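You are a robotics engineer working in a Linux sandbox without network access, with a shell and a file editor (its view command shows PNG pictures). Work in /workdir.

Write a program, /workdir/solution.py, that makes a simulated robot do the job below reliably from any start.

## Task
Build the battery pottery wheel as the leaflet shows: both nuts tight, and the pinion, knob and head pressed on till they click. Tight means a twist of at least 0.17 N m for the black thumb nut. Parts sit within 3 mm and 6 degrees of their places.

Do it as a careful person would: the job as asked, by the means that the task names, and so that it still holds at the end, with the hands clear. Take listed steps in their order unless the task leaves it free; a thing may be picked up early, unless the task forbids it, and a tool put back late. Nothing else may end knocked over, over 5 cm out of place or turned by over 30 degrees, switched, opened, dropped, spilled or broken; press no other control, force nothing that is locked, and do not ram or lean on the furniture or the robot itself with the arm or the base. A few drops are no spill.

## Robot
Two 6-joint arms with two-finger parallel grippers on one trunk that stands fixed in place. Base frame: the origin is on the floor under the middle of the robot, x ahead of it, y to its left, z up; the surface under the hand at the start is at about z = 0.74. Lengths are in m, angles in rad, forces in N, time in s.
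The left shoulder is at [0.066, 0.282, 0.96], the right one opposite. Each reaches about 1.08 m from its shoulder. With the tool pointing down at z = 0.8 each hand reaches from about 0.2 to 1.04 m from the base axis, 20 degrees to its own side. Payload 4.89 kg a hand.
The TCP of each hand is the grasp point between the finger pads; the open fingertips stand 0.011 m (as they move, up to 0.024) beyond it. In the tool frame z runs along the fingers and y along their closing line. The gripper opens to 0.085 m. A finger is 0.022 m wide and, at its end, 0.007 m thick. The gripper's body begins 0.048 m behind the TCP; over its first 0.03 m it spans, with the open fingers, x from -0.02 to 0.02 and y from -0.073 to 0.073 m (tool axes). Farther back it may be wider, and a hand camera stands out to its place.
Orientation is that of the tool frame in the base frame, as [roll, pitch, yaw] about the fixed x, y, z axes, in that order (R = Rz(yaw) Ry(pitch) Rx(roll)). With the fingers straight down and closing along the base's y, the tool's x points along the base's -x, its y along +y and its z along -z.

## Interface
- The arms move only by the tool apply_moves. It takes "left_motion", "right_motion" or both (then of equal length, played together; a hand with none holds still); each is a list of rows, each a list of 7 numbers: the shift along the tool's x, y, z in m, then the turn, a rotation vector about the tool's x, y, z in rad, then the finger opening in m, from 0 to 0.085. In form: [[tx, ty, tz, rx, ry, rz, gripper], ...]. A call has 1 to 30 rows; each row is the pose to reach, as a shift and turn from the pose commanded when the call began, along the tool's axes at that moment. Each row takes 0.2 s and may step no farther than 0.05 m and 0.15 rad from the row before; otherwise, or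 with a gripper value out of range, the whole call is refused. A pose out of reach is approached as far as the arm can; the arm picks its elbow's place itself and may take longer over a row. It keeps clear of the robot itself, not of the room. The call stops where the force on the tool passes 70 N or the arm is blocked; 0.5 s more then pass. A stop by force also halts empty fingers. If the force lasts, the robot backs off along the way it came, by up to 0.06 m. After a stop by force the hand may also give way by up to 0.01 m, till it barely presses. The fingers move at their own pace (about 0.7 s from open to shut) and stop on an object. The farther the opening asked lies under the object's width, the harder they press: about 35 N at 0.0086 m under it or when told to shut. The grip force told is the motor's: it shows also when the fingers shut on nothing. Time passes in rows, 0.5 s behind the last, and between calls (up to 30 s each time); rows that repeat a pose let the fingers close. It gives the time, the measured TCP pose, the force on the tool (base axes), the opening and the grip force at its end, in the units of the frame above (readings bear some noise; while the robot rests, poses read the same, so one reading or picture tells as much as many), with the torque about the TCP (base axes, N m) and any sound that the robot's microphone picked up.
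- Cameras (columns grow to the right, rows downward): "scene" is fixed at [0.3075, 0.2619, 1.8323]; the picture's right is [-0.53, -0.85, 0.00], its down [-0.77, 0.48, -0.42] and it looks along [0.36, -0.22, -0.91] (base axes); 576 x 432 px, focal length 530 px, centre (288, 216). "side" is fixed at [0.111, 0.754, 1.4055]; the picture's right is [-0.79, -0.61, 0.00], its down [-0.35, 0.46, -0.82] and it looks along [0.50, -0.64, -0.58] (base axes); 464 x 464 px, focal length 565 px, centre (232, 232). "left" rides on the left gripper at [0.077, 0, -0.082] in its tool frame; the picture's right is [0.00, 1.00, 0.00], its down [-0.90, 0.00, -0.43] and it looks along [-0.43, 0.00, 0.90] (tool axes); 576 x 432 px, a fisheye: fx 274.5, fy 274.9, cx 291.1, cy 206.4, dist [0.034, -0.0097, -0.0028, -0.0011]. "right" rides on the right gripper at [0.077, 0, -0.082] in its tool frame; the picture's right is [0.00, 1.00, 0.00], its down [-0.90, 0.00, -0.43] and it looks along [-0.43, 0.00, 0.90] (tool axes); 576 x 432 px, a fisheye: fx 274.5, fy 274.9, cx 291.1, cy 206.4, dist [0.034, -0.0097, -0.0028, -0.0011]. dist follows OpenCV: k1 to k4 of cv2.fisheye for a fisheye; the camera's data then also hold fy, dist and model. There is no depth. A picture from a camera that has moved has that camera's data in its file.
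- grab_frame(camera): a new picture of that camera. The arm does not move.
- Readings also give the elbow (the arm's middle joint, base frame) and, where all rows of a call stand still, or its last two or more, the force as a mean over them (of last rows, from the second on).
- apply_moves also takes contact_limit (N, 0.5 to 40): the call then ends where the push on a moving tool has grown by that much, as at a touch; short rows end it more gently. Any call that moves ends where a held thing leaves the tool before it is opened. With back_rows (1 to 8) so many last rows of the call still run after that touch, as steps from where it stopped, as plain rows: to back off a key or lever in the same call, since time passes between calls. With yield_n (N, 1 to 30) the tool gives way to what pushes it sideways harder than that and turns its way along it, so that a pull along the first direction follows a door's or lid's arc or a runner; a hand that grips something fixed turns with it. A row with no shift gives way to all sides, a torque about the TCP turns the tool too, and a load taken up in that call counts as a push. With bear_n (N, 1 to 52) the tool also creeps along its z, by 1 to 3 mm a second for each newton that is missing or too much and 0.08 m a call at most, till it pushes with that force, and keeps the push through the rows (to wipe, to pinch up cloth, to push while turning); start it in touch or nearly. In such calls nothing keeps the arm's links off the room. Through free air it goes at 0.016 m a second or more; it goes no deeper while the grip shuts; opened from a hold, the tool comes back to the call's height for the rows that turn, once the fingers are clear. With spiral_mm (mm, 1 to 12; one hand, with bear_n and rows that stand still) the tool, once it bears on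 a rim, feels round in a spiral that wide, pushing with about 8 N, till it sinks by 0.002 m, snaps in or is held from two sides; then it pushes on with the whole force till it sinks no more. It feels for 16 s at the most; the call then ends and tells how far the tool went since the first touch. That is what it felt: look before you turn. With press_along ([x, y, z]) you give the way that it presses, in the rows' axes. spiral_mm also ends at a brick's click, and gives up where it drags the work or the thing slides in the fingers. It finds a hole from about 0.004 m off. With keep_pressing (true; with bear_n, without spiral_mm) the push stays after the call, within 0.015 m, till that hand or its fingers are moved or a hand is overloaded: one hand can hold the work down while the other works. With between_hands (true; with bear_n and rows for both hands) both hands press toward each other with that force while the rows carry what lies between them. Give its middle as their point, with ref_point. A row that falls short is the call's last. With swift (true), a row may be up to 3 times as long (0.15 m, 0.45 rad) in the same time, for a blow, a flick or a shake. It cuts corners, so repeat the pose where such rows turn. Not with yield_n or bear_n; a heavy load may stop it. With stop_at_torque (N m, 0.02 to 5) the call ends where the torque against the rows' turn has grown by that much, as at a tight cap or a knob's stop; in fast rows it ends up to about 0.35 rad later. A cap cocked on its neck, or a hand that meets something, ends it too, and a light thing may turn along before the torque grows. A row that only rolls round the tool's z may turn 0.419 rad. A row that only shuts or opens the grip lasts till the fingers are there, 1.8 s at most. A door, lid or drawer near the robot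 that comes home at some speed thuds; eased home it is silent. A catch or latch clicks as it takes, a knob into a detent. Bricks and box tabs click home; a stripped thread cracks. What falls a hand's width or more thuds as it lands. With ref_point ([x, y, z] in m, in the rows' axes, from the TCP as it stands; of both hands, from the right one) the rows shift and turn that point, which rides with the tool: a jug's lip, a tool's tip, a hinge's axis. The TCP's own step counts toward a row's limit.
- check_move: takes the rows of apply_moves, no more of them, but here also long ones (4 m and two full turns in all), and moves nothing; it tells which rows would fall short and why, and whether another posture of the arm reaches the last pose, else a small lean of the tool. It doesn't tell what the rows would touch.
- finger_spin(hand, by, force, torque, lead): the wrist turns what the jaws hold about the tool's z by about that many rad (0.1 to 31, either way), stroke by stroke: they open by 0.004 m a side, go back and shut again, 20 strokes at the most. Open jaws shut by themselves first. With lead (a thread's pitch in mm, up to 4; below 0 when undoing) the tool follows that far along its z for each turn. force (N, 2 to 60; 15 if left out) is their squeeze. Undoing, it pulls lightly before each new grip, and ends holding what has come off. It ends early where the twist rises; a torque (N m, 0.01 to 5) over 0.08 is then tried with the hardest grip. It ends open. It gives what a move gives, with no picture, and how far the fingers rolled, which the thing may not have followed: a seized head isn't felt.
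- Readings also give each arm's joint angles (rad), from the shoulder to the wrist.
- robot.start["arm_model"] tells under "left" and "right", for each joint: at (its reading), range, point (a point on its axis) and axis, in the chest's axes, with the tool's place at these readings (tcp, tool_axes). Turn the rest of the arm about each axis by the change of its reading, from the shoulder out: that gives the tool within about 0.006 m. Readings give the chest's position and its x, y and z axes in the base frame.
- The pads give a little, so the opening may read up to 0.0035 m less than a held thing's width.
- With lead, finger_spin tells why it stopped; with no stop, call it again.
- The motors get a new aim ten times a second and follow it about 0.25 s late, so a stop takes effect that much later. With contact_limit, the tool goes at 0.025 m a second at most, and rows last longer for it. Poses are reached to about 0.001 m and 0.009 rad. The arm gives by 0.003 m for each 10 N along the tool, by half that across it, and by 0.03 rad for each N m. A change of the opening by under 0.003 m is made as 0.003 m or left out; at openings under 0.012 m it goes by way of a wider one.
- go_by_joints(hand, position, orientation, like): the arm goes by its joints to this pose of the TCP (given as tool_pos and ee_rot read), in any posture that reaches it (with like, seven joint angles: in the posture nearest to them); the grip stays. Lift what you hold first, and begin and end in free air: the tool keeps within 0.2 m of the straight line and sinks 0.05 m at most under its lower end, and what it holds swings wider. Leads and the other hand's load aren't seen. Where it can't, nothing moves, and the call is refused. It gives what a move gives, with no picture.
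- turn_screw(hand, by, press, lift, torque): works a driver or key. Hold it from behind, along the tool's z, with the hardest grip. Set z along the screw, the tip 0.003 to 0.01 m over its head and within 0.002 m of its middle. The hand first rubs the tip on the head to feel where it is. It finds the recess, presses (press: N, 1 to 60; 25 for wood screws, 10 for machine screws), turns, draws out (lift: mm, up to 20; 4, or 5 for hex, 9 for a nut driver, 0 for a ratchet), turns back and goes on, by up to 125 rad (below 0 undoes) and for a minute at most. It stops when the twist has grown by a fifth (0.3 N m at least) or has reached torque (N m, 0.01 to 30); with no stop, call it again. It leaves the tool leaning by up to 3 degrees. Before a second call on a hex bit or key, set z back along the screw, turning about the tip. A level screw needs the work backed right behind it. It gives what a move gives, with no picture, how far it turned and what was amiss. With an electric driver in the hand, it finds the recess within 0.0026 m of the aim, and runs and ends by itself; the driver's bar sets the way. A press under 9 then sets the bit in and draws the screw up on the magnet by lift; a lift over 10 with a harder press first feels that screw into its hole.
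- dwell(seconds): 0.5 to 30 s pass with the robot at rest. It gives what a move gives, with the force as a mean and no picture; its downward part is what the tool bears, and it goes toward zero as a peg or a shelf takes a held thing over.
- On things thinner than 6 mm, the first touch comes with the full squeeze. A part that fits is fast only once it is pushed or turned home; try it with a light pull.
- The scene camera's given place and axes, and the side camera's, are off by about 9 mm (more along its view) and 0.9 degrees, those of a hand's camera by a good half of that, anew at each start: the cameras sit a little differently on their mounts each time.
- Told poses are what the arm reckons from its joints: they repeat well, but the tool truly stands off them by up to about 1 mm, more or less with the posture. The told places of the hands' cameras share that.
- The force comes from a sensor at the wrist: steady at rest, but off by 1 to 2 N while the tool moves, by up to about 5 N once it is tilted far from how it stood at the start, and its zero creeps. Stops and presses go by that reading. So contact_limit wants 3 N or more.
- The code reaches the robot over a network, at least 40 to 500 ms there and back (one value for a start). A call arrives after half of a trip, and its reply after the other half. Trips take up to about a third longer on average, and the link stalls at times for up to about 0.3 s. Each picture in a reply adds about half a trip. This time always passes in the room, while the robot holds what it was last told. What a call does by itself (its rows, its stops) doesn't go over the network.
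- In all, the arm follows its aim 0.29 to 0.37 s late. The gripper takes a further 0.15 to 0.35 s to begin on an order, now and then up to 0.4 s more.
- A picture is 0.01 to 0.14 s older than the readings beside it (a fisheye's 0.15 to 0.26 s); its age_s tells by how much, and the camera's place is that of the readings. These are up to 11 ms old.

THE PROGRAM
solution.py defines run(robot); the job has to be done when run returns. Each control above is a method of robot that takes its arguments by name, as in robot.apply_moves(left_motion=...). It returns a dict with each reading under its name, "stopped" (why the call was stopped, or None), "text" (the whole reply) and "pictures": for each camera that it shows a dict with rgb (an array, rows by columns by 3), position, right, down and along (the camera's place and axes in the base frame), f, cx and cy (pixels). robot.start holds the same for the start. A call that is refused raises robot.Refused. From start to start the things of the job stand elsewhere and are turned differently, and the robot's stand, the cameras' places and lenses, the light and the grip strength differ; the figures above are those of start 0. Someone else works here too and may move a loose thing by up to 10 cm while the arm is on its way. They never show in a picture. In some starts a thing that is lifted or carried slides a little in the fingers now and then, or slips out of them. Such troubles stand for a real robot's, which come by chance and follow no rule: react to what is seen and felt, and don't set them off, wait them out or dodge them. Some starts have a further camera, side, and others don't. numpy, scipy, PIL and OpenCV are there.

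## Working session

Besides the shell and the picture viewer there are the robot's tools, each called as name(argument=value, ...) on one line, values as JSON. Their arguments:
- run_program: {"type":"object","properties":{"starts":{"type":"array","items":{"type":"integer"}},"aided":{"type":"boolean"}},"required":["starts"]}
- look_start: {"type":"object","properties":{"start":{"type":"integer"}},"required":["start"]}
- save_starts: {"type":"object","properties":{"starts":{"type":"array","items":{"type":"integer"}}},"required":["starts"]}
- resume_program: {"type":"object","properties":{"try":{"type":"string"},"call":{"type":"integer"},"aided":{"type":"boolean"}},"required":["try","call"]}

Start 0 reads:
clock: 0.0
left_tool_pos: [0.7005, 0.3127, 1.039]
left_ee_rot: [-3.142, 0.0, 3.142]
left_force: [0.0, 0.0, 0.0]
left_wrist_torque: [0.0, 0.0, 0.0]
left_gripper_width: 0.0851
left_finger_force: 0.1
left_joint angles: [-0.042, 0.363, 0.0, 1.403, 1.766, 1.571, -0.042]
left_elbow: [0.2112, 0.419, 1.3568]
right_tool_pos: [0.5597, -0.201, 1.0233]
right_ee_rot: [3.141, 0.0, 3.14]
right_force: [0.0, 0.0, 0.0]
right_wrist_torque: [0.0, 0.0, 0.0]
right_gripper_width: 0.0851
right_finger_force: 0.0
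right_joint angles: [0.164, 0.129, 0.0, 1.744, 1.871, 1.571, 0.166]
right_elbow: [0.1131, -0.404, 1.3808]
chest position: [0.0, 0.0, 0.9603]
chest axes: [[1.0, -0.0002, 0.0], [0.0002, 1.0, 0.0], [0.0, 0.0, 1.0]]
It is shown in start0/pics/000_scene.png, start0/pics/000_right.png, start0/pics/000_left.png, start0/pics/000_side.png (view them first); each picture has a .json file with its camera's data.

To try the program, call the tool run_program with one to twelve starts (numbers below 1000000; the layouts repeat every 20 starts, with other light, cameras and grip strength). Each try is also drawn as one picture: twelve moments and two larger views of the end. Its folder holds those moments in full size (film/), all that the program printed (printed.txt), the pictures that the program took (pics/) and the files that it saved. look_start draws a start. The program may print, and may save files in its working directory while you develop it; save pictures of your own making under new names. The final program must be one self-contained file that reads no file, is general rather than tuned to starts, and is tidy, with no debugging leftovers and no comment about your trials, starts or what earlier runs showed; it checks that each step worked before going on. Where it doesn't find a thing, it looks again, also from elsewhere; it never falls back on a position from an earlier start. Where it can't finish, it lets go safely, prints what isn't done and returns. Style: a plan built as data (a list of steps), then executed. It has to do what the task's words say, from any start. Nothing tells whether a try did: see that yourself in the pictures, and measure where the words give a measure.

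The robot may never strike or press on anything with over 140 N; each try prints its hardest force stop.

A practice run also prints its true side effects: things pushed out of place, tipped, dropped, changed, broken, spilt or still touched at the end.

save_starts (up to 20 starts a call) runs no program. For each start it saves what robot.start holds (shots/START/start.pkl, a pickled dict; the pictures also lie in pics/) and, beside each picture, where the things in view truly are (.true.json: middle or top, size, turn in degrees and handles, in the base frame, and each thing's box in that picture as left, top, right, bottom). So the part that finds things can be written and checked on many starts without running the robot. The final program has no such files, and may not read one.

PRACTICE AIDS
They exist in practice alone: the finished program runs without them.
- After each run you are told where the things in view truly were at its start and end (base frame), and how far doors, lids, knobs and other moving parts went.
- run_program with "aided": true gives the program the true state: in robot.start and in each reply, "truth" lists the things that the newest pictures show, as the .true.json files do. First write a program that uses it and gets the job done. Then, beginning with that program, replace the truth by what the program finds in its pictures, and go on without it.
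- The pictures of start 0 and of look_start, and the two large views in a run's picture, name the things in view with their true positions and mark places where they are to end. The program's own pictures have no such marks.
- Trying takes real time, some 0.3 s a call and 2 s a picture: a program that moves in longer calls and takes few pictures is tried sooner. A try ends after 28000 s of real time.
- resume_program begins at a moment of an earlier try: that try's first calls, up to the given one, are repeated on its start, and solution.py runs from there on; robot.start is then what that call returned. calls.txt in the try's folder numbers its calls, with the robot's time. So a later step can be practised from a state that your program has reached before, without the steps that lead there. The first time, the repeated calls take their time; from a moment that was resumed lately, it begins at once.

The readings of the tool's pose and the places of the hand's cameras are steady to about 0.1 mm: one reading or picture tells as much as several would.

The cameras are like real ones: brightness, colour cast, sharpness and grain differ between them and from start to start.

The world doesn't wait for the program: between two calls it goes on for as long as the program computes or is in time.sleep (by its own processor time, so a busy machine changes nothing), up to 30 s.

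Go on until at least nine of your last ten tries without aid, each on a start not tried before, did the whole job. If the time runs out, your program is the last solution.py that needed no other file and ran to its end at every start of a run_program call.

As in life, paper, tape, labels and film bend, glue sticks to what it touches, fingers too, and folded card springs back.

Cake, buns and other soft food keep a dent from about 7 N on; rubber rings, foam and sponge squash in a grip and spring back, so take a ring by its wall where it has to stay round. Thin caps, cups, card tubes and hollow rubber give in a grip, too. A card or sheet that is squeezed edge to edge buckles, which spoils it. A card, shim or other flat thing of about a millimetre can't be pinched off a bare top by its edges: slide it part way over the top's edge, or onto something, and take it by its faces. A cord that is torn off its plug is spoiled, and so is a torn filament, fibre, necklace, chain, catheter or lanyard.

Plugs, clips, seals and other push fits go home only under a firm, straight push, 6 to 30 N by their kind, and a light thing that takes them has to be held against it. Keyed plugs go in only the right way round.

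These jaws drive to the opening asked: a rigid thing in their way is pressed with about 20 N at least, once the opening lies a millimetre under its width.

```bash
cd /workdir; ls -laR . | head -50; for f in start0/pics/*.json; do echo $f; cat $f; echo; done; nproc; free -g; python3 -V; pip list 2>/dev/null
```

```text
.:
total 16
drwxr-xr-x  4 agent agent 4096 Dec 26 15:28 .
drwxr-xr-x 22 root  root  4096 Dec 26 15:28 ..
drwxr-xr-x  2 agent agent 4096 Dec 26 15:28 pics
drwxr-xr-x  3 agent agent 4096 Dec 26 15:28 start0

./pics:
total 8
drwxr-xr-x 2 agent agent 4096 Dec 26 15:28 .
drwxr-xr-x 4 agent agent 4096 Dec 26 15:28 ..

./start0:
total 12
drwxr-xr-x 3 agent agent 4096 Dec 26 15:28 .
drwxr-xr-x 4 agent agent 4096 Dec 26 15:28 ..
drwxr-xr-x 2 agent agent 4096 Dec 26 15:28 pics

./start0/pics:
total 1564
drwxr-xr-x 2 agent agent   4096 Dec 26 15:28 .
drwxr-xr-x 3 agent agent   4096 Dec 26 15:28 ..
-rw-r--r-- 1 agent agent    272 Jan  1  1970 000_left.json
-rw-r--r-- 1 agent agent 401622 Jan  1  1970 000_left.png
-rw-r--r-- 1 agent agent    273 Jan  1  1970 000_right.json
-rw-r--r-- 1 agent agent 414565 Jan  1  1970 000_right.png
-rw-r--r-- 1 agent agent    199 Jan  1  1970 000_scene.json
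-rw-r--r-- 1 agent agent 407015 Jan  1  1970 000_scene.png
-rw-r--r-- 1 agent agent    197 Jan  1  1970 000_side.json
-rw-r--r-- 1 agent agent 341479 Jan  1  1970 000_side.png
start0/pics/000_left.json
{"position": [0.6235, 0.3128, 1.1208], "right": [-0.0015, 1.0, 0.0002], "down": [0.9026, 0.0013, 0.4303], "along": [0.4303, 0.0008, -0.9026], "f": 274.5, "cx": 291.1, "cy": 206.4, "fy": 274.9, "dist": [0.034, -0.0097, -0.0028, -0.0011], "model": "fisheye", "age_s": 0.224}
start0/pics/000_right.json
{"position": [0.4822, -0.2014, 1.1042], "right": [-0.0006, 1.0, 0.0005], "down": [0.9025, 0.0003, 0.4307], "along": [0.4307, 0.0008, -0.9025], "f": 274.5, "cx": 291.1, "cy": 206.4, "fy": 274.9, "dist": [0.034, -0.0097, -0.0028, -0.0011], "model": "fisheye", "age_s": 0.186}
start0/pics/000_scene.json
{"position": [0.3075, 0.2619, 1.8323], "right": [-0.5281, -0.8492, 0.0], "down": [-0.7695, 0.4786, -0.4228], "along": [0.3591, -0.2233, -0.9062], "f": 530.3, "cx": 288.0, "cy": 216.0, "age_s": 0.068}
start0/pics/000_side.json
{"position": [0.111, 0.754, 1.4055], "right": [-0.7901, -0.6129, 0.0], "down": [-0.3541, 0.4565, -0.8162], "along": [0.5003, -0.6449, -0.5778], "f": 565.2, "cx": 232.0, "cy": 232.0, "age_s": 0.071}
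2
               total        used        free      shared  buff/cache   available
Mem:               3           0           3           0           0           3
Swap:              0           0           0
Python 3.13.15
```

View /workdir/start0/pics/000_scene.png

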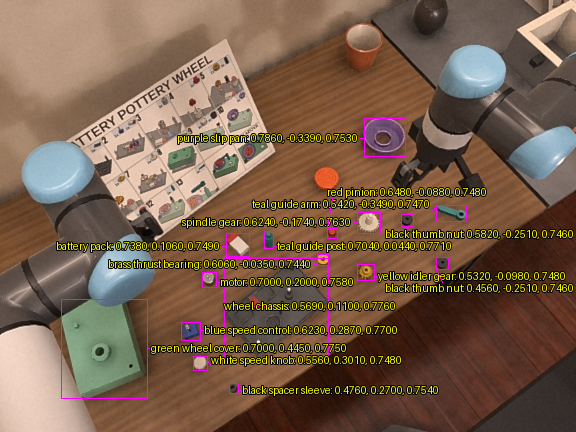

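View /workdir/start0/pics/000_right.png

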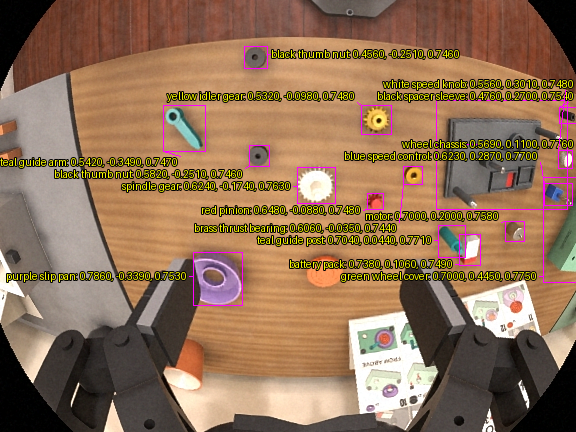

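View /workdir/start0/pics/000_left.png

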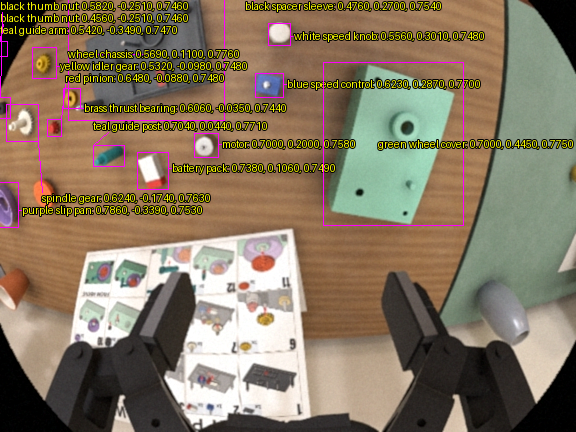

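View /workdir/start0/pics/000_side.png

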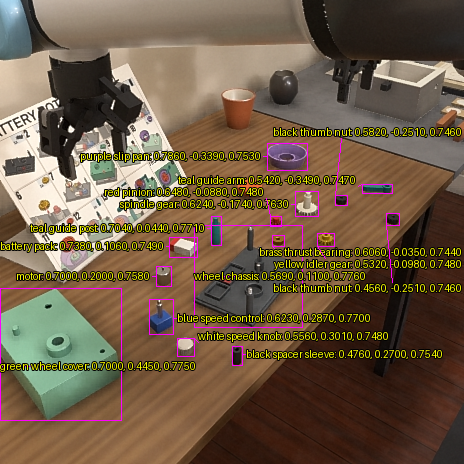

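save_starts(starts=[0,1,2,3,4,5,6,7,8,9,10,11,12,13,14,15,16,17,18,19])

```text
shots/0: start.pkl, pics/000_scene.true.json, pics/000_right.true.json, pics/000_left.true.json, pics/000_side.true.json
shots/1: start.pkl, pics/000_scene.true.json, pics/000_right.true.json, pics/000_left.true.json, pics/000_side.true.json
shots/2: start.pkl, pics/000_scene.true.json, pics/000_right.true.json, pics/000_left.true.json, pics/000_side.true.json
shots/3: start.pkl, pics/000_scene.true.json, pics/000_right.true.json, pics/000_left.true.json, pics/000_side.true.json
shots/4: start.pkl, pics/000_scene.true.json, pics/000_right.true.json, pics/000_left.true.json, pics/000_side.true.json
shots/5: start.pkl, pics/000_scene.true.json, pics/000_right.true.json, pics/000_left.true.json, pics/000_side.true.json
shots/6: start.pkl, pics/000_scene.true.json, pics/000_right.true.json, pics/000_left.true.json, pics/000_side.true.json
shots/7: start.pkl, pics/000_scene.true.json, pics/000_right.true.json, pics/000_left.true.json, pics/000_side.true.json
shots/8: start.pkl, pics/000_scene.true.json, pics/000_right.true.json, pics/000_left.true.json, pics/000_side.true.json
shots/9: start.pkl, pics/000_scene.true.json, pics/000_right.true.json, pics/000_left.true.json, pics/000_side.true.json
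shots/10: start.pkl, pics/000_scene.true.json, pics/000_right.true.json, pics/000_left.true.json, pics/000_side.true.json
shots/11: start.pkl, pics/000_scene.true.json, pics/000_right.true.json, pics/000_left.true.json, pics/000_side.true.json
shots/12: start.pkl, pics/000_scene.true.json, pics/000_right.true.json, pics/000_left.true.json, pics/000_side.true.json
shots/13: start.pkl, pics/000_scene.true.json, pics/000_right.true.json, pics/000_left.true.json, pics/000_side.true.json
shots/14: start.pkl, pics/000_scene.true.json, pics/000_right.true.json, pics/000_left.true.json, pics/000_side.true.json
shots/15: start.pkl, pics/000_scene.true.json, pics/000_right.true.json, pics/000_left.true.json, pics/000_side.true.json
shots/16: start.pkl, pics/000_scene.true.json, pics/000_right.true.json, pics/000_left.true.json, pics/000_side.true.json
shots/17: start.pkl, pics/000_scene.true.json, pics/000_right.true.json, pics/000_left.true.json, pics/000_side.true.json
shots/18: start.pkl, pics/000_scene.true.json, pics/000_right.true.json, pics/000_left.true.json, pics/000_side.true.json
shots/19: start.pkl, pics/000_scene.true.json, pics/000_right.true.json, pics/000_left.true.json, pics/000_side.true.json
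```

```bash
cd /workdir; ls -R shots | head -40; python3 -c "
import numpy, scipy, cv2, PIL
print(numpy.__version__, scipy.__version__, cv2.__version__, PIL.__version__)
import pkgutil
print([m.name for m in pkgutil.iter_modules() if 'site-packages' in str(m.module_finder)])
"; which gcc g++ cc clang
```

```text
shots:
0
1
10
11
12
13
14
15
16
17
18
19
2
3
4
5
6
7
8
9

shots/0:
pics
start.pkl

shots/0/pics:
000_left.json
000_left.png
000_left.true.json
000_right.json
000_right.png
000_right.true.json
000_scene.json
000_scene.png
000_scene.true.json
000_side.json
000_side.png
000_side.true.json

2.3.5 1.16.1 4.12.0 12.3.0
['OpenGL', 'PIL', 'absl', 'etils', 'fsspec', 'glfw', 'importlib_resources', 'mujoco', 'numpy', 'scipy', 'typing_extensions', 'zipp']which: no gcc in (/usr/local/sbin:/usr/local/bin:/usr/sbin:/usr/bin:/sbin:/bin)
which: no g++ in (/usr/local/sbin:/usr/local/bin:/usr/sbin:/usr/bin:/sbin:/bin)
which: no cc in (/usr/local/sbin:/usr/local/bin:/usr/sbin:/usr/bin:/sbin:/bin)
which: no clang in (/usr/local/sbin:/usr/local/bin:/usr/sbin:/usr/bin:/sbin:/bin)
```

```bash
cd /workdir; python3 -c "
import json,pickle
for c in ['scene','right','left','side']:
    d=json.load(open(f'shots/0/pics/000_{c}.true.json'))
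    print(c,type(d))
    if isinstance(d,dict):
        for k,v in d.items():
            if isinstance(v,list):
                for x in v: print('  ',x)
            else: print(k,v)
    else:
        for x in d: print('  ',x)
s=pickle.load(open('shots/0/start.pkl','rb'))
for k,v in s.items():
    if k!='pictures': print(k,':',v)
print({k:{a:(b if a!='rgb' else b.shape) for a,b in v.items()} for k,v in s['pictures'].items()})
"
```

```text
scene <class 'dict'>
time_s 0.0
   {'name': 'wheel chassis', 'centre': [0.569, 0.11, 0.776], 'size': [0.19, 0.12, 0.072], 'yaw': 97.0, 'tilt': 0, 'foot_top_z': [0.74, 0.812], 'box': [224, 258, 328, 359]}
   {'name': 'battery pack', 'centre': [0.738, 0.106, 0.749], 'size': [0.048, 0.026, 0.018], 'yaw': 12.0, 'tilt': 0, 'foot_top_z': [0.74, 0.758], 'box': [226, 233, 249, 256]}
   {'name': 'blue speed control', 'centre': [0.623, 0.287, 0.77], 'size': [0.03, 0.024, 0.06], 'yaw': -102.0, 'tilt': 0, 'foot_top_z': [0.74, 0.799], 'box': [181, 322, 200, 340]}
   {'name': 'motor', 'centre': [0.7, 0.2, 0.758], 'size': [0.026, 0.026, 0.036], 'yaw': -8.0, 'tilt': 0, 'foot_top_z': [0.74, 0.776], 'box': [202, 272, 216, 287]}
   {'name': 'black spacer sleeve', 'centre': [0.476, 0.27, 0.754], 'size': [0.015, 0.015, 0.028], 'yaw': -172.0, 'tilt': 0, 'foot_top_z': [0.74, 0.768], 'box': [229, 383, 238, 393]}
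   {'name': 'brass thrust bearing', 'centre': [0.606, -0.035, 0.744], 'size': [0.024, 0.024, 0.009], 'yaw': -60.0, 'tilt': 0, 'foot_top_z': [0.74, 0.749], 'box': [317, 254, 328, 265]}
   {'name': 'yellow idler gear', 'centre': [0.532, -0.098, 0.748], 'size': [0.036, 0.036, 0.016], 'yaw': -154.0, 'tilt': 0, 'foot_top_z': [0.74, 0.756], 'box': [357, 264, 374, 280]}
   {'name': 'spindle gear', 'centre': [0.624, -0.174, 0.763], 'size': [0.052, 0.052, 0.047], 'yaw': 170.0, 'tilt': 0, 'foot_top_z': [0.74, 0.787], 'box': [357, 212, 380, 233]}
   {'name': 'green wheel cover', 'centre': [0.7, 0.445, 0.775], 'size': [0.19, 0.12, 0.07], 'yaw': -10.0, 'tilt': 0, 'foot_top_z': [0.74, 0.81], 'box': [61, 299, 147, 398]}
   {'name': 'purple slip pan', 'centre': [0.786, -0.339, 0.753], 'size': [0.1, 0.1, 0.027], 'yaw': 98.0, 'tilt': 0, 'foot_top_z': [0.74, 0.767], 'box': [364, 118, 405, 156]}
   {'name': 'teal guide post', 'centre': [0.704, 0.044, 0.771], 'size': [0.019, 0.019, 0.062], 'yaw': -4.0, 'tilt': 0, 'foot_top_z': [0.74, 0.802], 'box': [264, 231, 273, 248]}
   {'name': 'teal guide arm', 'centre': [0.542, -0.349, 0.747], 'size': [0.066, 0.021, 0.014], 'yaw': 35.0, 'tilt': 0, 'foot_top_z': [0.74, 0.754], 'box': [436, 205, 466, 221]}
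   {'name': 'red pinion', 'centre': [0.648, -0.088, 0.748], 'size': [0.024, 0.023, 0.016], 'yaw': -59.0, 'tilt': 0, 'foot_top_z': [0.74, 0.756], 'box': [327, 228, 337, 238]}
   {'name': 'black thumb nut', 'centre': [0.456, -0.251, 0.746], 'size': [0.025, 0.025, 0.013], 'yaw': 171.0, 'tilt': 0, 'foot_top_z': [0.74, 0.753], 'box': [436, 257, 448, 269]}
   {'name': 'black thumb nut', 'centre': [0.582, -0.251, 0.746], 'size': [0.025, 0.025, 0.013], 'yaw': -81.0, 'tilt': 0, 'foot_top_z': [0.74, 0.753], 'box': [401, 214, 413, 226]}
   {'name': 'white speed knob', 'centre': [0.556, 0.301, 0.748], 'size': [0.026, 0.026, 0.016], 'yaw': 132.0, 'tilt': 0, 'foot_top_z': [0.74, 0.756], 'box': [193, 356, 207, 370]}
right <class 'dict'>
time_s 0.0
   {'name': 'wheel chassis', 'centre': [0.569, 0.11, 0.776], 'size': [0.19, 0.12, 0.072], 'yaw': 97.0, 'tilt': 0, 'foot_top_z': [0.74, 0.812], 'box': [436, 100, 567, 209]}
   {'name': 'battery pack', 'centre': [0.738, 0.106, 0.749], 'size': [0.048, 0.026, 0.018], 'yaw': 12.0, 'tilt': 0, 'foot_top_z': [0.74, 0.758], 'box': [459, 234, 480, 265]}
   {'name': 'blue speed control', 'centre': [0.623, 0.287, 0.77], 'size': [0.03, 0.024, 0.06], 'yaw': -102.0, 'tilt': 0, 'foot_top_z': [0.74, 0.799], 'box': [544, 183, 572, 205]}
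   {'name': 'motor', 'centre': [0.7, 0.2, 0.758], 'size': [0.026, 0.026, 0.036], 'yaw': -8.0, 'tilt': 0, 'foot_top_z': [0.74, 0.776], 'box': [505, 221, 524, 241]}
   {'name': 'black spacer sleeve', 'centre': [0.476, 0.27, 0.754], 'size': [0.015, 0.015, 0.028], 'yaw': -172.0, 'tilt': 0, 'foot_top_z': [0.74, 0.768], 'box': [559, 107, 577, 123]}
   {'name': 'brass thrust bearing', 'centre': [0.606, -0.035, 0.744], 'size': [0.024, 0.024, 0.009], 'yaw': -60.0, 'tilt': 0, 'foot_top_z': [0.74, 0.749], 'box': [403, 166, 422, 184]}
   {'name': 'yellow idler gear', 'centre': [0.532, -0.098, 0.748], 'size': [0.036, 0.036, 0.016], 'yaw': -154.0, 'tilt': 0, 'foot_top_z': [0.74, 0.756], 'box': [361, 105, 391, 134]}
   {'name': 'spindle gear', 'centre': [0.624, -0.174, 0.763], 'size': [0.052, 0.052, 0.047], 'yaw': 170.0, 'tilt': 0, 'foot_top_z': [0.74, 0.787], 'box': [297, 167, 335, 203]}
   {'name': 'green wheel cover', 'centre': [0.7, 0.445, 0.775], 'size': [0.19, 0.12, 0.07], 'yaw': -10.0, 'tilt': 0, 'foot_top_z': [0.74, 0.81], 'box': [543, 177, 608, 282]}
   {'name': 'purple slip pan', 'centre': [0.786, -0.339, 0.753], 'size': [0.1, 0.1, 0.027], 'yaw': 98.0, 'tilt': 0, 'foot_top_z': [0.74, 0.767], 'box': [193, 252, 242, 305]}
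   {'name': 'teal guide post', 'centre': [0.704, 0.044, 0.771], 'size': [0.019, 0.019, 0.062], 'yaw': -4.0, 'tilt': 0, 'foot_top_z': [0.74, 0.802], 'box': [438, 225, 465, 257]}
   {'name': 'teal guide arm', 'centre': [0.542, -0.349, 0.747], 'size': [0.066, 0.021, 0.014], 'yaw': 35.0, 'tilt': 0, 'foot_top_z': [0.74, 0.754], 'box': [163, 105, 205, 151]}
   {'name': 'red pinion', 'centre': [0.648, -0.088, 0.748], 'size': [0.024, 0.023, 0.016], 'yaw': -59.0, 'tilt': 0, 'foot_top_z': [0.74, 0.756], 'box': [367, 193, 383, 209]}
   {'name': 'black thumb nut', 'centre': [0.456, -0.251, 0.746], 'size': [0.025, 0.025, 0.013], 'yaw': 171.0, 'tilt': 0, 'foot_top_z': [0.74, 0.753], 'box': [244, 46, 267, 68]}
   {'name': 'black thumb nut', 'centre': [0.582, -0.251, 0.746], 'size': [0.025, 0.025, 0.013], 'yaw': -81.0, 'tilt': 0, 'foot_top_z': [0.74, 0.753], 'box': [249, 145, 269, 166]}
   {'name': 'white speed knob', 'centre': [0.556, 0.301, 0.748], 'size': [0.026, 0.026, 0.016], 'yaw': 132.0, 'tilt': 0, 'foot_top_z': [0.74, 0.756], 'box': [558, 150, 572, 168]}
left <class 'dict'>
time_s 0.0
   {'name': 'wheel chassis', 'centre': [0.569, 0.11, 0.776], 'size': [0.19, 0.12, 0.072], 'yaw': 97.0, 'tilt': 0, 'foot_top_z': [0.74, 0.812], 'box': [68, -11, 224, 120]}
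   {'name': 'battery pack', 'centre': [0.738, 0.106, 0.749], 'size': [0.048, 0.026, 0.018], 'yaw': 12.0, 'tilt': 0, 'foot_top_z': [0.74, 0.758], 'box': [137, 152, 168, 189]}
   {'name': 'blue speed control', 'centre': [0.623, 0.287, 0.77], 'size': [0.03, 0.024, 0.06], 'yaw': -102.0, 'tilt': 0, 'foot_top_z': [0.74, 0.799], 'box': [255, 73, 283, 97]}
   {'name': 'motor', 'centre': [0.7, 0.2, 0.758], 'size': [0.026, 0.026, 0.036], 'yaw': -8.0, 'tilt': 0, 'foot_top_z': [0.74, 0.776], 'box': [194, 133, 218, 157]}
   {'name': 'black spacer sleeve', 'centre': [0.476, 0.27, 0.754], 'size': [0.015, 0.015, 0.028], 'yaw': -172.0, 'tilt': 0, 'foot_top_z': [0.74, 0.768], 'box': [245, -34, 263, -15]}
   {'name': 'brass thrust bearing', 'centre': [0.606, -0.035, 0.744], 'size': [0.024, 0.024, 0.009], 'yaw': -60.0, 'tilt': 0, 'foot_top_z': [0.74, 0.749], 'box': [63, 88, 80, 108]}
   {'name': 'yellow idler gear', 'centre': [0.532, -0.098, 0.748], 'size': [0.036, 0.036, 0.016], 'yaw': -154.0, 'tilt': 0, 'foot_top_z': [0.74, 0.756], 'box': [32, 47, 56, 78]}
   {'name': 'spindle gear', 'centre': [0.624, -0.174, 0.763], 'size': [0.052, 0.052, 0.047], 'yaw': 170.0, 'tilt': 0, 'foot_top_z': [0.74, 0.787], 'box': [6, 104, 38, 141]}
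   {'name': 'green wheel cover', 'centre': [0.7, 0.445, 0.775], 'size': [0.19, 0.12, 0.07], 'yaw': -10.0, 'tilt': 0, 'foot_top_z': [0.74, 0.81], 'box': [323, 62, 463, 225]}
   {'name': 'purple slip pan', 'centre': [0.786, -0.339, 0.753], 'size': [0.1, 0.1, 0.027], 'yaw': 98.0, 'tilt': 0, 'foot_top_z': [0.74, 0.767], 'box': [-11, 182, 18, 227]}
   {'name': 'teal guide post', 'centre': [0.704, 0.044, 0.771], 'size': [0.019, 0.019, 0.062], 'yaw': -4.0, 'tilt': 0, 'foot_top_z': [0.74, 0.802], 'box': [93, 145, 124, 166]}
   {'name': 'teal guide arm', 'centre': [0.542, -0.349, 0.747], 'size': [0.066, 0.021, 0.014], 'yaw': 35.0, 'tilt': 0, 'foot_top_z': [0.74, 0.754], 'box': [-17, 99, -10, 112]}
   {'name': 'red pinion', 'centre': [0.648, -0.088, 0.748], 'size': [0.024, 0.023, 0.016], 'yaw': -59.0, 'tilt': 0, 'foot_top_z': [0.74, 0.756], 'box': [47, 119, 61, 136]}
   {'name': 'black thumb nut', 'centre': [0.456, -0.251, 0.746], 'size': [0.025, 0.025, 0.013], 'yaw': 171.0, 'tilt': 0, 'foot_top_z': [0.74, 0.753], 'box': [-1, 41, 7, 56]}
   {'name': 'black thumb nut', 'centre': [0.582, -0.251, 0.746], 'size': [0.025, 0.025, 0.013], 'yaw': -81.0, 'tilt': 0, 'foot_top_z': [0.74, 0.753], 'box': [-5, 97, 10, 118]}
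   {'name': 'white speed knob', 'centre': [0.556, 0.301, 0.748], 'size': [0.026, 0.026, 0.016], 'yaw': 132.0, 'tilt': 0, 'foot_top_z': [0.74, 0.756], 'box': [268, 23, 290, 45]}
side <class 'dict'>
time_s 0.0
   {'name': 'wheel chassis', 'centre': [0.569, 0.11, 0.776], 'size': [0.19, 0.12, 0.072], 'yaw': 97.0, 'tilt': 0, 'foot_top_z': [0.74, 0.812], 'box': [194, 225, 302, 327]}
   {'name': 'battery pack', 'centre': [0.738, 0.106, 0.749], 'size': [0.048, 0.026, 0.018], 'yaw': 12.0, 'tilt': 0, 'foot_top_z': [0.74, 0.758], 'box': [169, 237, 197, 257]}
   {'name': 'blue speed control', 'centre': [0.623, 0.287, 0.77], 'size': [0.03, 0.024, 0.06], 'yaw': -102.0, 'tilt': 0, 'foot_top_z': [0.74, 0.799], 'box': [149, 299, 173, 334]}
   {'name': 'motor', 'centre': [0.7, 0.2, 0.758], 'size': [0.026, 0.026, 0.036], 'yaw': -8.0, 'tilt': 0, 'foot_top_z': [0.74, 0.776], 'box': [156, 266, 171, 286]}
   {'name': 'black spacer sleeve', 'centre': [0.476, 0.27, 0.754], 'size': [0.015, 0.015, 0.028], 'yaw': -172.0, 'tilt': 0, 'foot_top_z': [0.74, 0.768], 'box': [232, 346, 242, 365]}
   {'name': 'brass thrust bearing', 'centre': [0.606, -0.035, 0.744], 'size': [0.024, 0.024, 0.009], 'yaw': -60.0, 'tilt': 0, 'foot_top_z': [0.74, 0.749], 'box': [272, 235, 284, 246]}
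   {'name': 'yellow idler gear', 'centre': [0.532, -0.098, 0.748], 'size': [0.036, 0.036, 0.016], 'yaw': -154.0, 'tilt': 0, 'foot_top_z': [0.74, 0.756], 'box': [317, 233, 334, 246]}
   {'name': 'spindle gear', 'centre': [0.624, -0.174, 0.763], 'size': [0.052, 0.052, 0.047], 'yaw': 170.0, 'tilt': 0, 'foot_top_z': [0.74, 0.787], 'box': [295, 191, 318, 216]}
   {'name': 'green wheel cover', 'centre': [0.7, 0.445, 0.775], 'size': [0.19, 0.12, 0.07], 'yaw': -10.0, 'tilt': 0, 'foot_top_z': [0.74, 0.81], 'box': [0, 288, 121, 420]}
   {'name': 'purple slip pan', 'centre': [0.786, -0.339, 0.753], 'size': [0.1, 0.1, 0.027], 'yaw': 98.0, 'tilt': 0, 'foot_top_z': [0.74, 0.767], 'box': [267, 143, 307, 170]}
   {'name': 'teal guide post', 'centre': [0.704, 0.044, 0.771], 'size': [0.019, 0.019, 0.062], 'yaw': -4.0, 'tilt': 0, 'foot_top_z': [0.74, 0.802], 'box': [211, 216, 221, 245]}
   {'name': 'teal guide arm', 'centre': [0.542, -0.349, 0.747], 'size': [0.066, 0.021, 0.014], 'yaw': 35.0, 'tilt': 0, 'foot_top_z': [0.74, 0.754], 'box': [362, 184, 392, 193]}
   {'name': 'red pinion', 'centre': [0.648, -0.088, 0.748], 'size': [0.024, 0.023, 0.016], 'yaw': -59.0, 'tilt': 0, 'foot_top_z': [0.74, 0.756], 'box': [270, 216, 281, 226]}
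   {'name': 'black thumb nut', 'centre': [0.456, -0.251, 0.746], 'size': [0.025, 0.025, 0.013], 'yaw': 171.0, 'tilt': 0, 'foot_top_z': [0.74, 0.753], 'box': [386, 213, 399, 225]}
   {'name': 'black thumb nut', 'centre': [0.582, -0.251, 0.746], 'size': [0.025, 0.025, 0.013], 'yaw': -81.0, 'tilt': 0, 'foot_top_z': [0.74, 0.753], 'box': [335, 195, 347, 205]}
   {'name': 'white speed knob', 'centre': [0.556, 0.301, 0.748], 'size': [0.026, 0.026, 0.016], 'yaw': 132.0, 'tilt': 0, 'foot_top_z': [0.74, 0.756], 'box': [177, 338, 194, 356]}
stopped : None
text : clock: 0.0
left_tool_pos: [0.7005, 0.3127, 1.039]
left_ee_rot: [-3.142, 0.0, 3.142]
left_force: [0.0, 0.0, 0.0]
left_wrist_torque: [0.0, 0.0, 0.0]
left_gripper_width: 0.0851
left_finger_force: 0.1
left_joint angles: [-0.042, 0.363, 0.0, 1.403, 1.766, 1.571, -0.042]
left_elbow: [0.2112, 0.419, 1.3568]
right_tool_pos: [0.5597, -0.201, 1.0233]
right_ee_rot: [3.141, 0.0, 3.14]
right_force: [0.0, 0.0, 0.0]
right_wrist_torque: [0.0, 0.0, 0.0]
right_gripper_width: 0.0851
right_finger_force: 0.0
right_joint angles: [0.164, 0.129, 0.0, 1.744, 1.871, 1.571, 0.166]
right_elbow: [0.1131, -0.404, 1.3808]
chest position: [0.0, 0.0, 0.9603]
chest axes: [[1.0, -0.0002, 0.0], [0.0002, 1.0, 0.0], [0.0, 0.0, 1.0]]
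clock : 0.0
left_tool_pos : [0.7005, 0.3127, 1.039]
left_ee_rot : [-3.142, 0.0, 3.142]
left_force : [0.0, 0.0, 0.0]
left_wrist_torque : [0.0, 0.0, 0.0]
left_gripper_width : 0.0851
left_finger_force : 0.1
left_joint angles : [-0.042, 0.363, 0.0, 1.403, 1.766, 1.571, -0.042]
left_elbow : [0.2112, 0.419, 1.3568]
right_tool_pos : [0.5597, -0.201, 1.0233]
right_ee_rot : [3.141, 0.0, 3.14]
right_force : [0.0, 0.0, 0.0]
right_wrist_torque : [0.0, 0.0, 0.0]
right_gripper_width : 0.0851
right_finger_force : 0.0
right_joint angles : [0.164, 0.129, 0.0, 1.744, 1.871, 1.571, 0.166]
right_elbow : [0.1131, -0.404, 1.3808]
chest position : [0.0, 0.0, 0.9603]
chest axes : [[1.0, -0.0002, 0.0], [0.0002, 1.0, 0.0], [0.0, 0.0, 1.0]]
arm_model : {'left': {'at': [-0.04241, 0.3625, 0.0, 1.40359, 1.76558, 1.57045, -0.04224], 'range': [[-2.96706, 2.96706], [-1.65806, 1.95477], [0.0, 0.0], [0.03491, 2.86234], [-1.15192, 4.76475], [-2.96706, 2.96706], [-3.05433, 3.05433]], 'point': [[0.06, 0.42, 0.0], [0.0658, 0.2821, 0.0], [0.0658, 0.2821, 0.0], [0.2109, 0.4194, 0.3974], [0.5951, 0.4357, 0.3213], [0.6005, 0.3088, 0.3213], [0.7003, 0.313, 0.2212]], 'axis': [[0.0, 0.0, -1.0], [-0.0423, 0.9991, 0.0], [0.0, 0.0, 0.0], [-0.0423, 0.9991, 0.0], [0.0423, -0.9991, 0.0], [0.9991, 0.0423, -0.0005], [0.0005, 0.0003, 1.0]], 'slides': [False, False, False, False, False, False, False], 'tcp': [0.7002, 0.3129, 0.0792], 'tool_axes': [[-1.0, -0.0001, 0.0005], [-0.0001, 1.0, -0.0003], [-0.0005, -0.0003, -1.0]]}, 'right': {'at': [0.16493, 0.12846, 0.0, 1.74306, 1.87169, 1.57062, 0.16581], 'range': [[-2.96706, 2.96706], [-1.65806, 1.95477], [0.0, 0.0], [0.03491, 2.86234], [-1.15192, 4.76475], [-2.96706, 2.96706], [-3.05433, 3.05433]], 'point': [[0.06, -0.42, 0.0], [0.0373, -0.2839, 0.0], [0.0373, -0.2839, 0.0], [0.1126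, -0.4042, 0.4215], [0.4819, -0.3427, 0.3054], [0.4611, -0.2174, 0.3054], [0.5597, -0.201, 0.2054]], 'axis': [[0.0, 0.0, 1.0], [-0.1642, 0.9864, 0.0], [0.0, 0.0, 0.0], [-0.1642, 0.9864, 0.0], [0.1642, -0.9864, 0.0], [-0.9864, -0.1642, -0.0001], [0.0001, 0.0002, -1.0]], 'slides': [False, False, False, False, False, False, False], 'tcp': [0.5597, -0.2009, 0.0633], 'tool_axes': [[-1.0, 0.0008, -0.0001], [0.0008, 1.0, 0.0002], [0.0001, 0.0002, -1.0]]}}
{'scene': {'position': array([0.3075, 0.2619, 1.8323]), 'right': array([-0.5281, -0.8492,  0.    ]), 'down': array([-0.7695,  0.4786, -0.4228]), 'along': array([ 0.3591, -0.2233, -0.9062]), 'f': 530.3, 'cx': 288.0, 'cy': 216.0, 'age_s': 0.068, 'rgb': (432, 576, 3)}, 'right': {'position': array([ 0.4822, -0.2014,  1.1042]), 'right': array([-6.e-04,  1.e+00,  5.e-04]), 'down': array([9.025e-01, 3.000e-04, 4.307e-01]), 'along': array([ 4.307e-01,  8.000e-04, -9.025e-01]), 'f': 274.5, 'cx': 291.1, 'cy': 206.4, 'fy': 274.9, 'dist': array([ 0.034 , -0.0097, -0.0028, -0.0011]), 'model': 'fisheye', 'age_s': 0.186, 'rgb': (432, 576, 3)}, 'left': {'position': array([0.6235, 0.3128, 1.1208]), 'right': array([-1.5e-03,  1.0e+00,  2.0e-04]), 'down': array([0.9026, 0.0013, 0.4303]), 'along': array([ 4.303e-01,  8.000e-04, -9.026e-01]), 'f': 274.5, 'cx': 291.1, 'cy': 206.4, 'fy': 274.9, 'dist': array([ 0.034 , -0.0097, -0.0028, -0.0011]), 'model': 'fisheye', 'age_s': 0.224, 'rgb': (432, 576, 3)}, 'side': {'position': array([0.111 , 0.754 , 1.4055]), 'right': array([-0.7901, -0.6129,  0.    ]), 'down': array([-0.3541,  0.4565, -0.8162]), 'along': array([ 0.5003, -0.6449, -0.5778]), 'f': 565.2, 'cx': 232.0, 'cy': 232.0, 'age_s': 0.071, 'rgb': (464, 464, 3)}}
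```

```bash
cd /workdir; mkdir -p tmp; python3 -c "
from PIL import Image
import os
for i in range(20): print(i, sorted(f for f in os.listdir(f'shots/{i}/pics') if f.endswith('png')))
W=Image.new('RGB',(576*3,432*3))
for i in range(9):
    W.paste(Image.open(f'shots/{i}/pics/000_scene.png'),(576*(i%3),432*(i//3)))
W.save('tmp/a.png')
"
```

```text
0 ['000_left.png', '000_right.png', '000_scene.png', '000_side.png']
1 ['000_left.png', '000_right.png', '000_scene.png', '000_side.png']
2 ['000_left.png', '000_right.png', '000_scene.png', '000_side.png']
3 ['000_left.png', '000_right.png', '000_scene.png', '000_side.png']
4 ['000_left.png', '000_right.png', '000_scene.png', '000_side.png']
5 ['000_left.png', '000_right.png', '000_scene.png', '000_side.png']
6 ['000_left.png', '000_right.png', '000_scene.png', '000_side.png']
7 ['000_left.png', '000_right.png', '000_scene.png', '000_side.png']
8 ['000_left.png', '000_right.png', '000_scene.png', '000_side.png']
9 ['000_left.png', '000_right.png', '000_scene.png', '000_side.png']
10 ['000_left.png', '000_right.png', '000_scene.png', '000_side.png']
11 ['000_left.png', '000_right.png', '000_scene.png', '000_side.png']
12 ['000_left.png', '000_right.png', '000_scene.png', '000_side.png']
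13 ['000_left.png', '000_right.png', '000_scene.png', '000_side.png']
14 ['000_left.png', '000_right.png', '000_scene.png', '000_side.png']
15 ['000_left.png', '000_right.png', '000_scene.png', '000_side.png']
16 ['000_left.png', '000_right.png', '000_scene.png', '000_side.png']
17 ['000_left.png', '000_right.png', '000_scene.png', '000_side.png']
18 ['000_left.png', '000_right.png', '000_scene.png', '000_side.png']
19 ['000_left.png', '000_right.png', '000_scene.png', '000_side.png']
```

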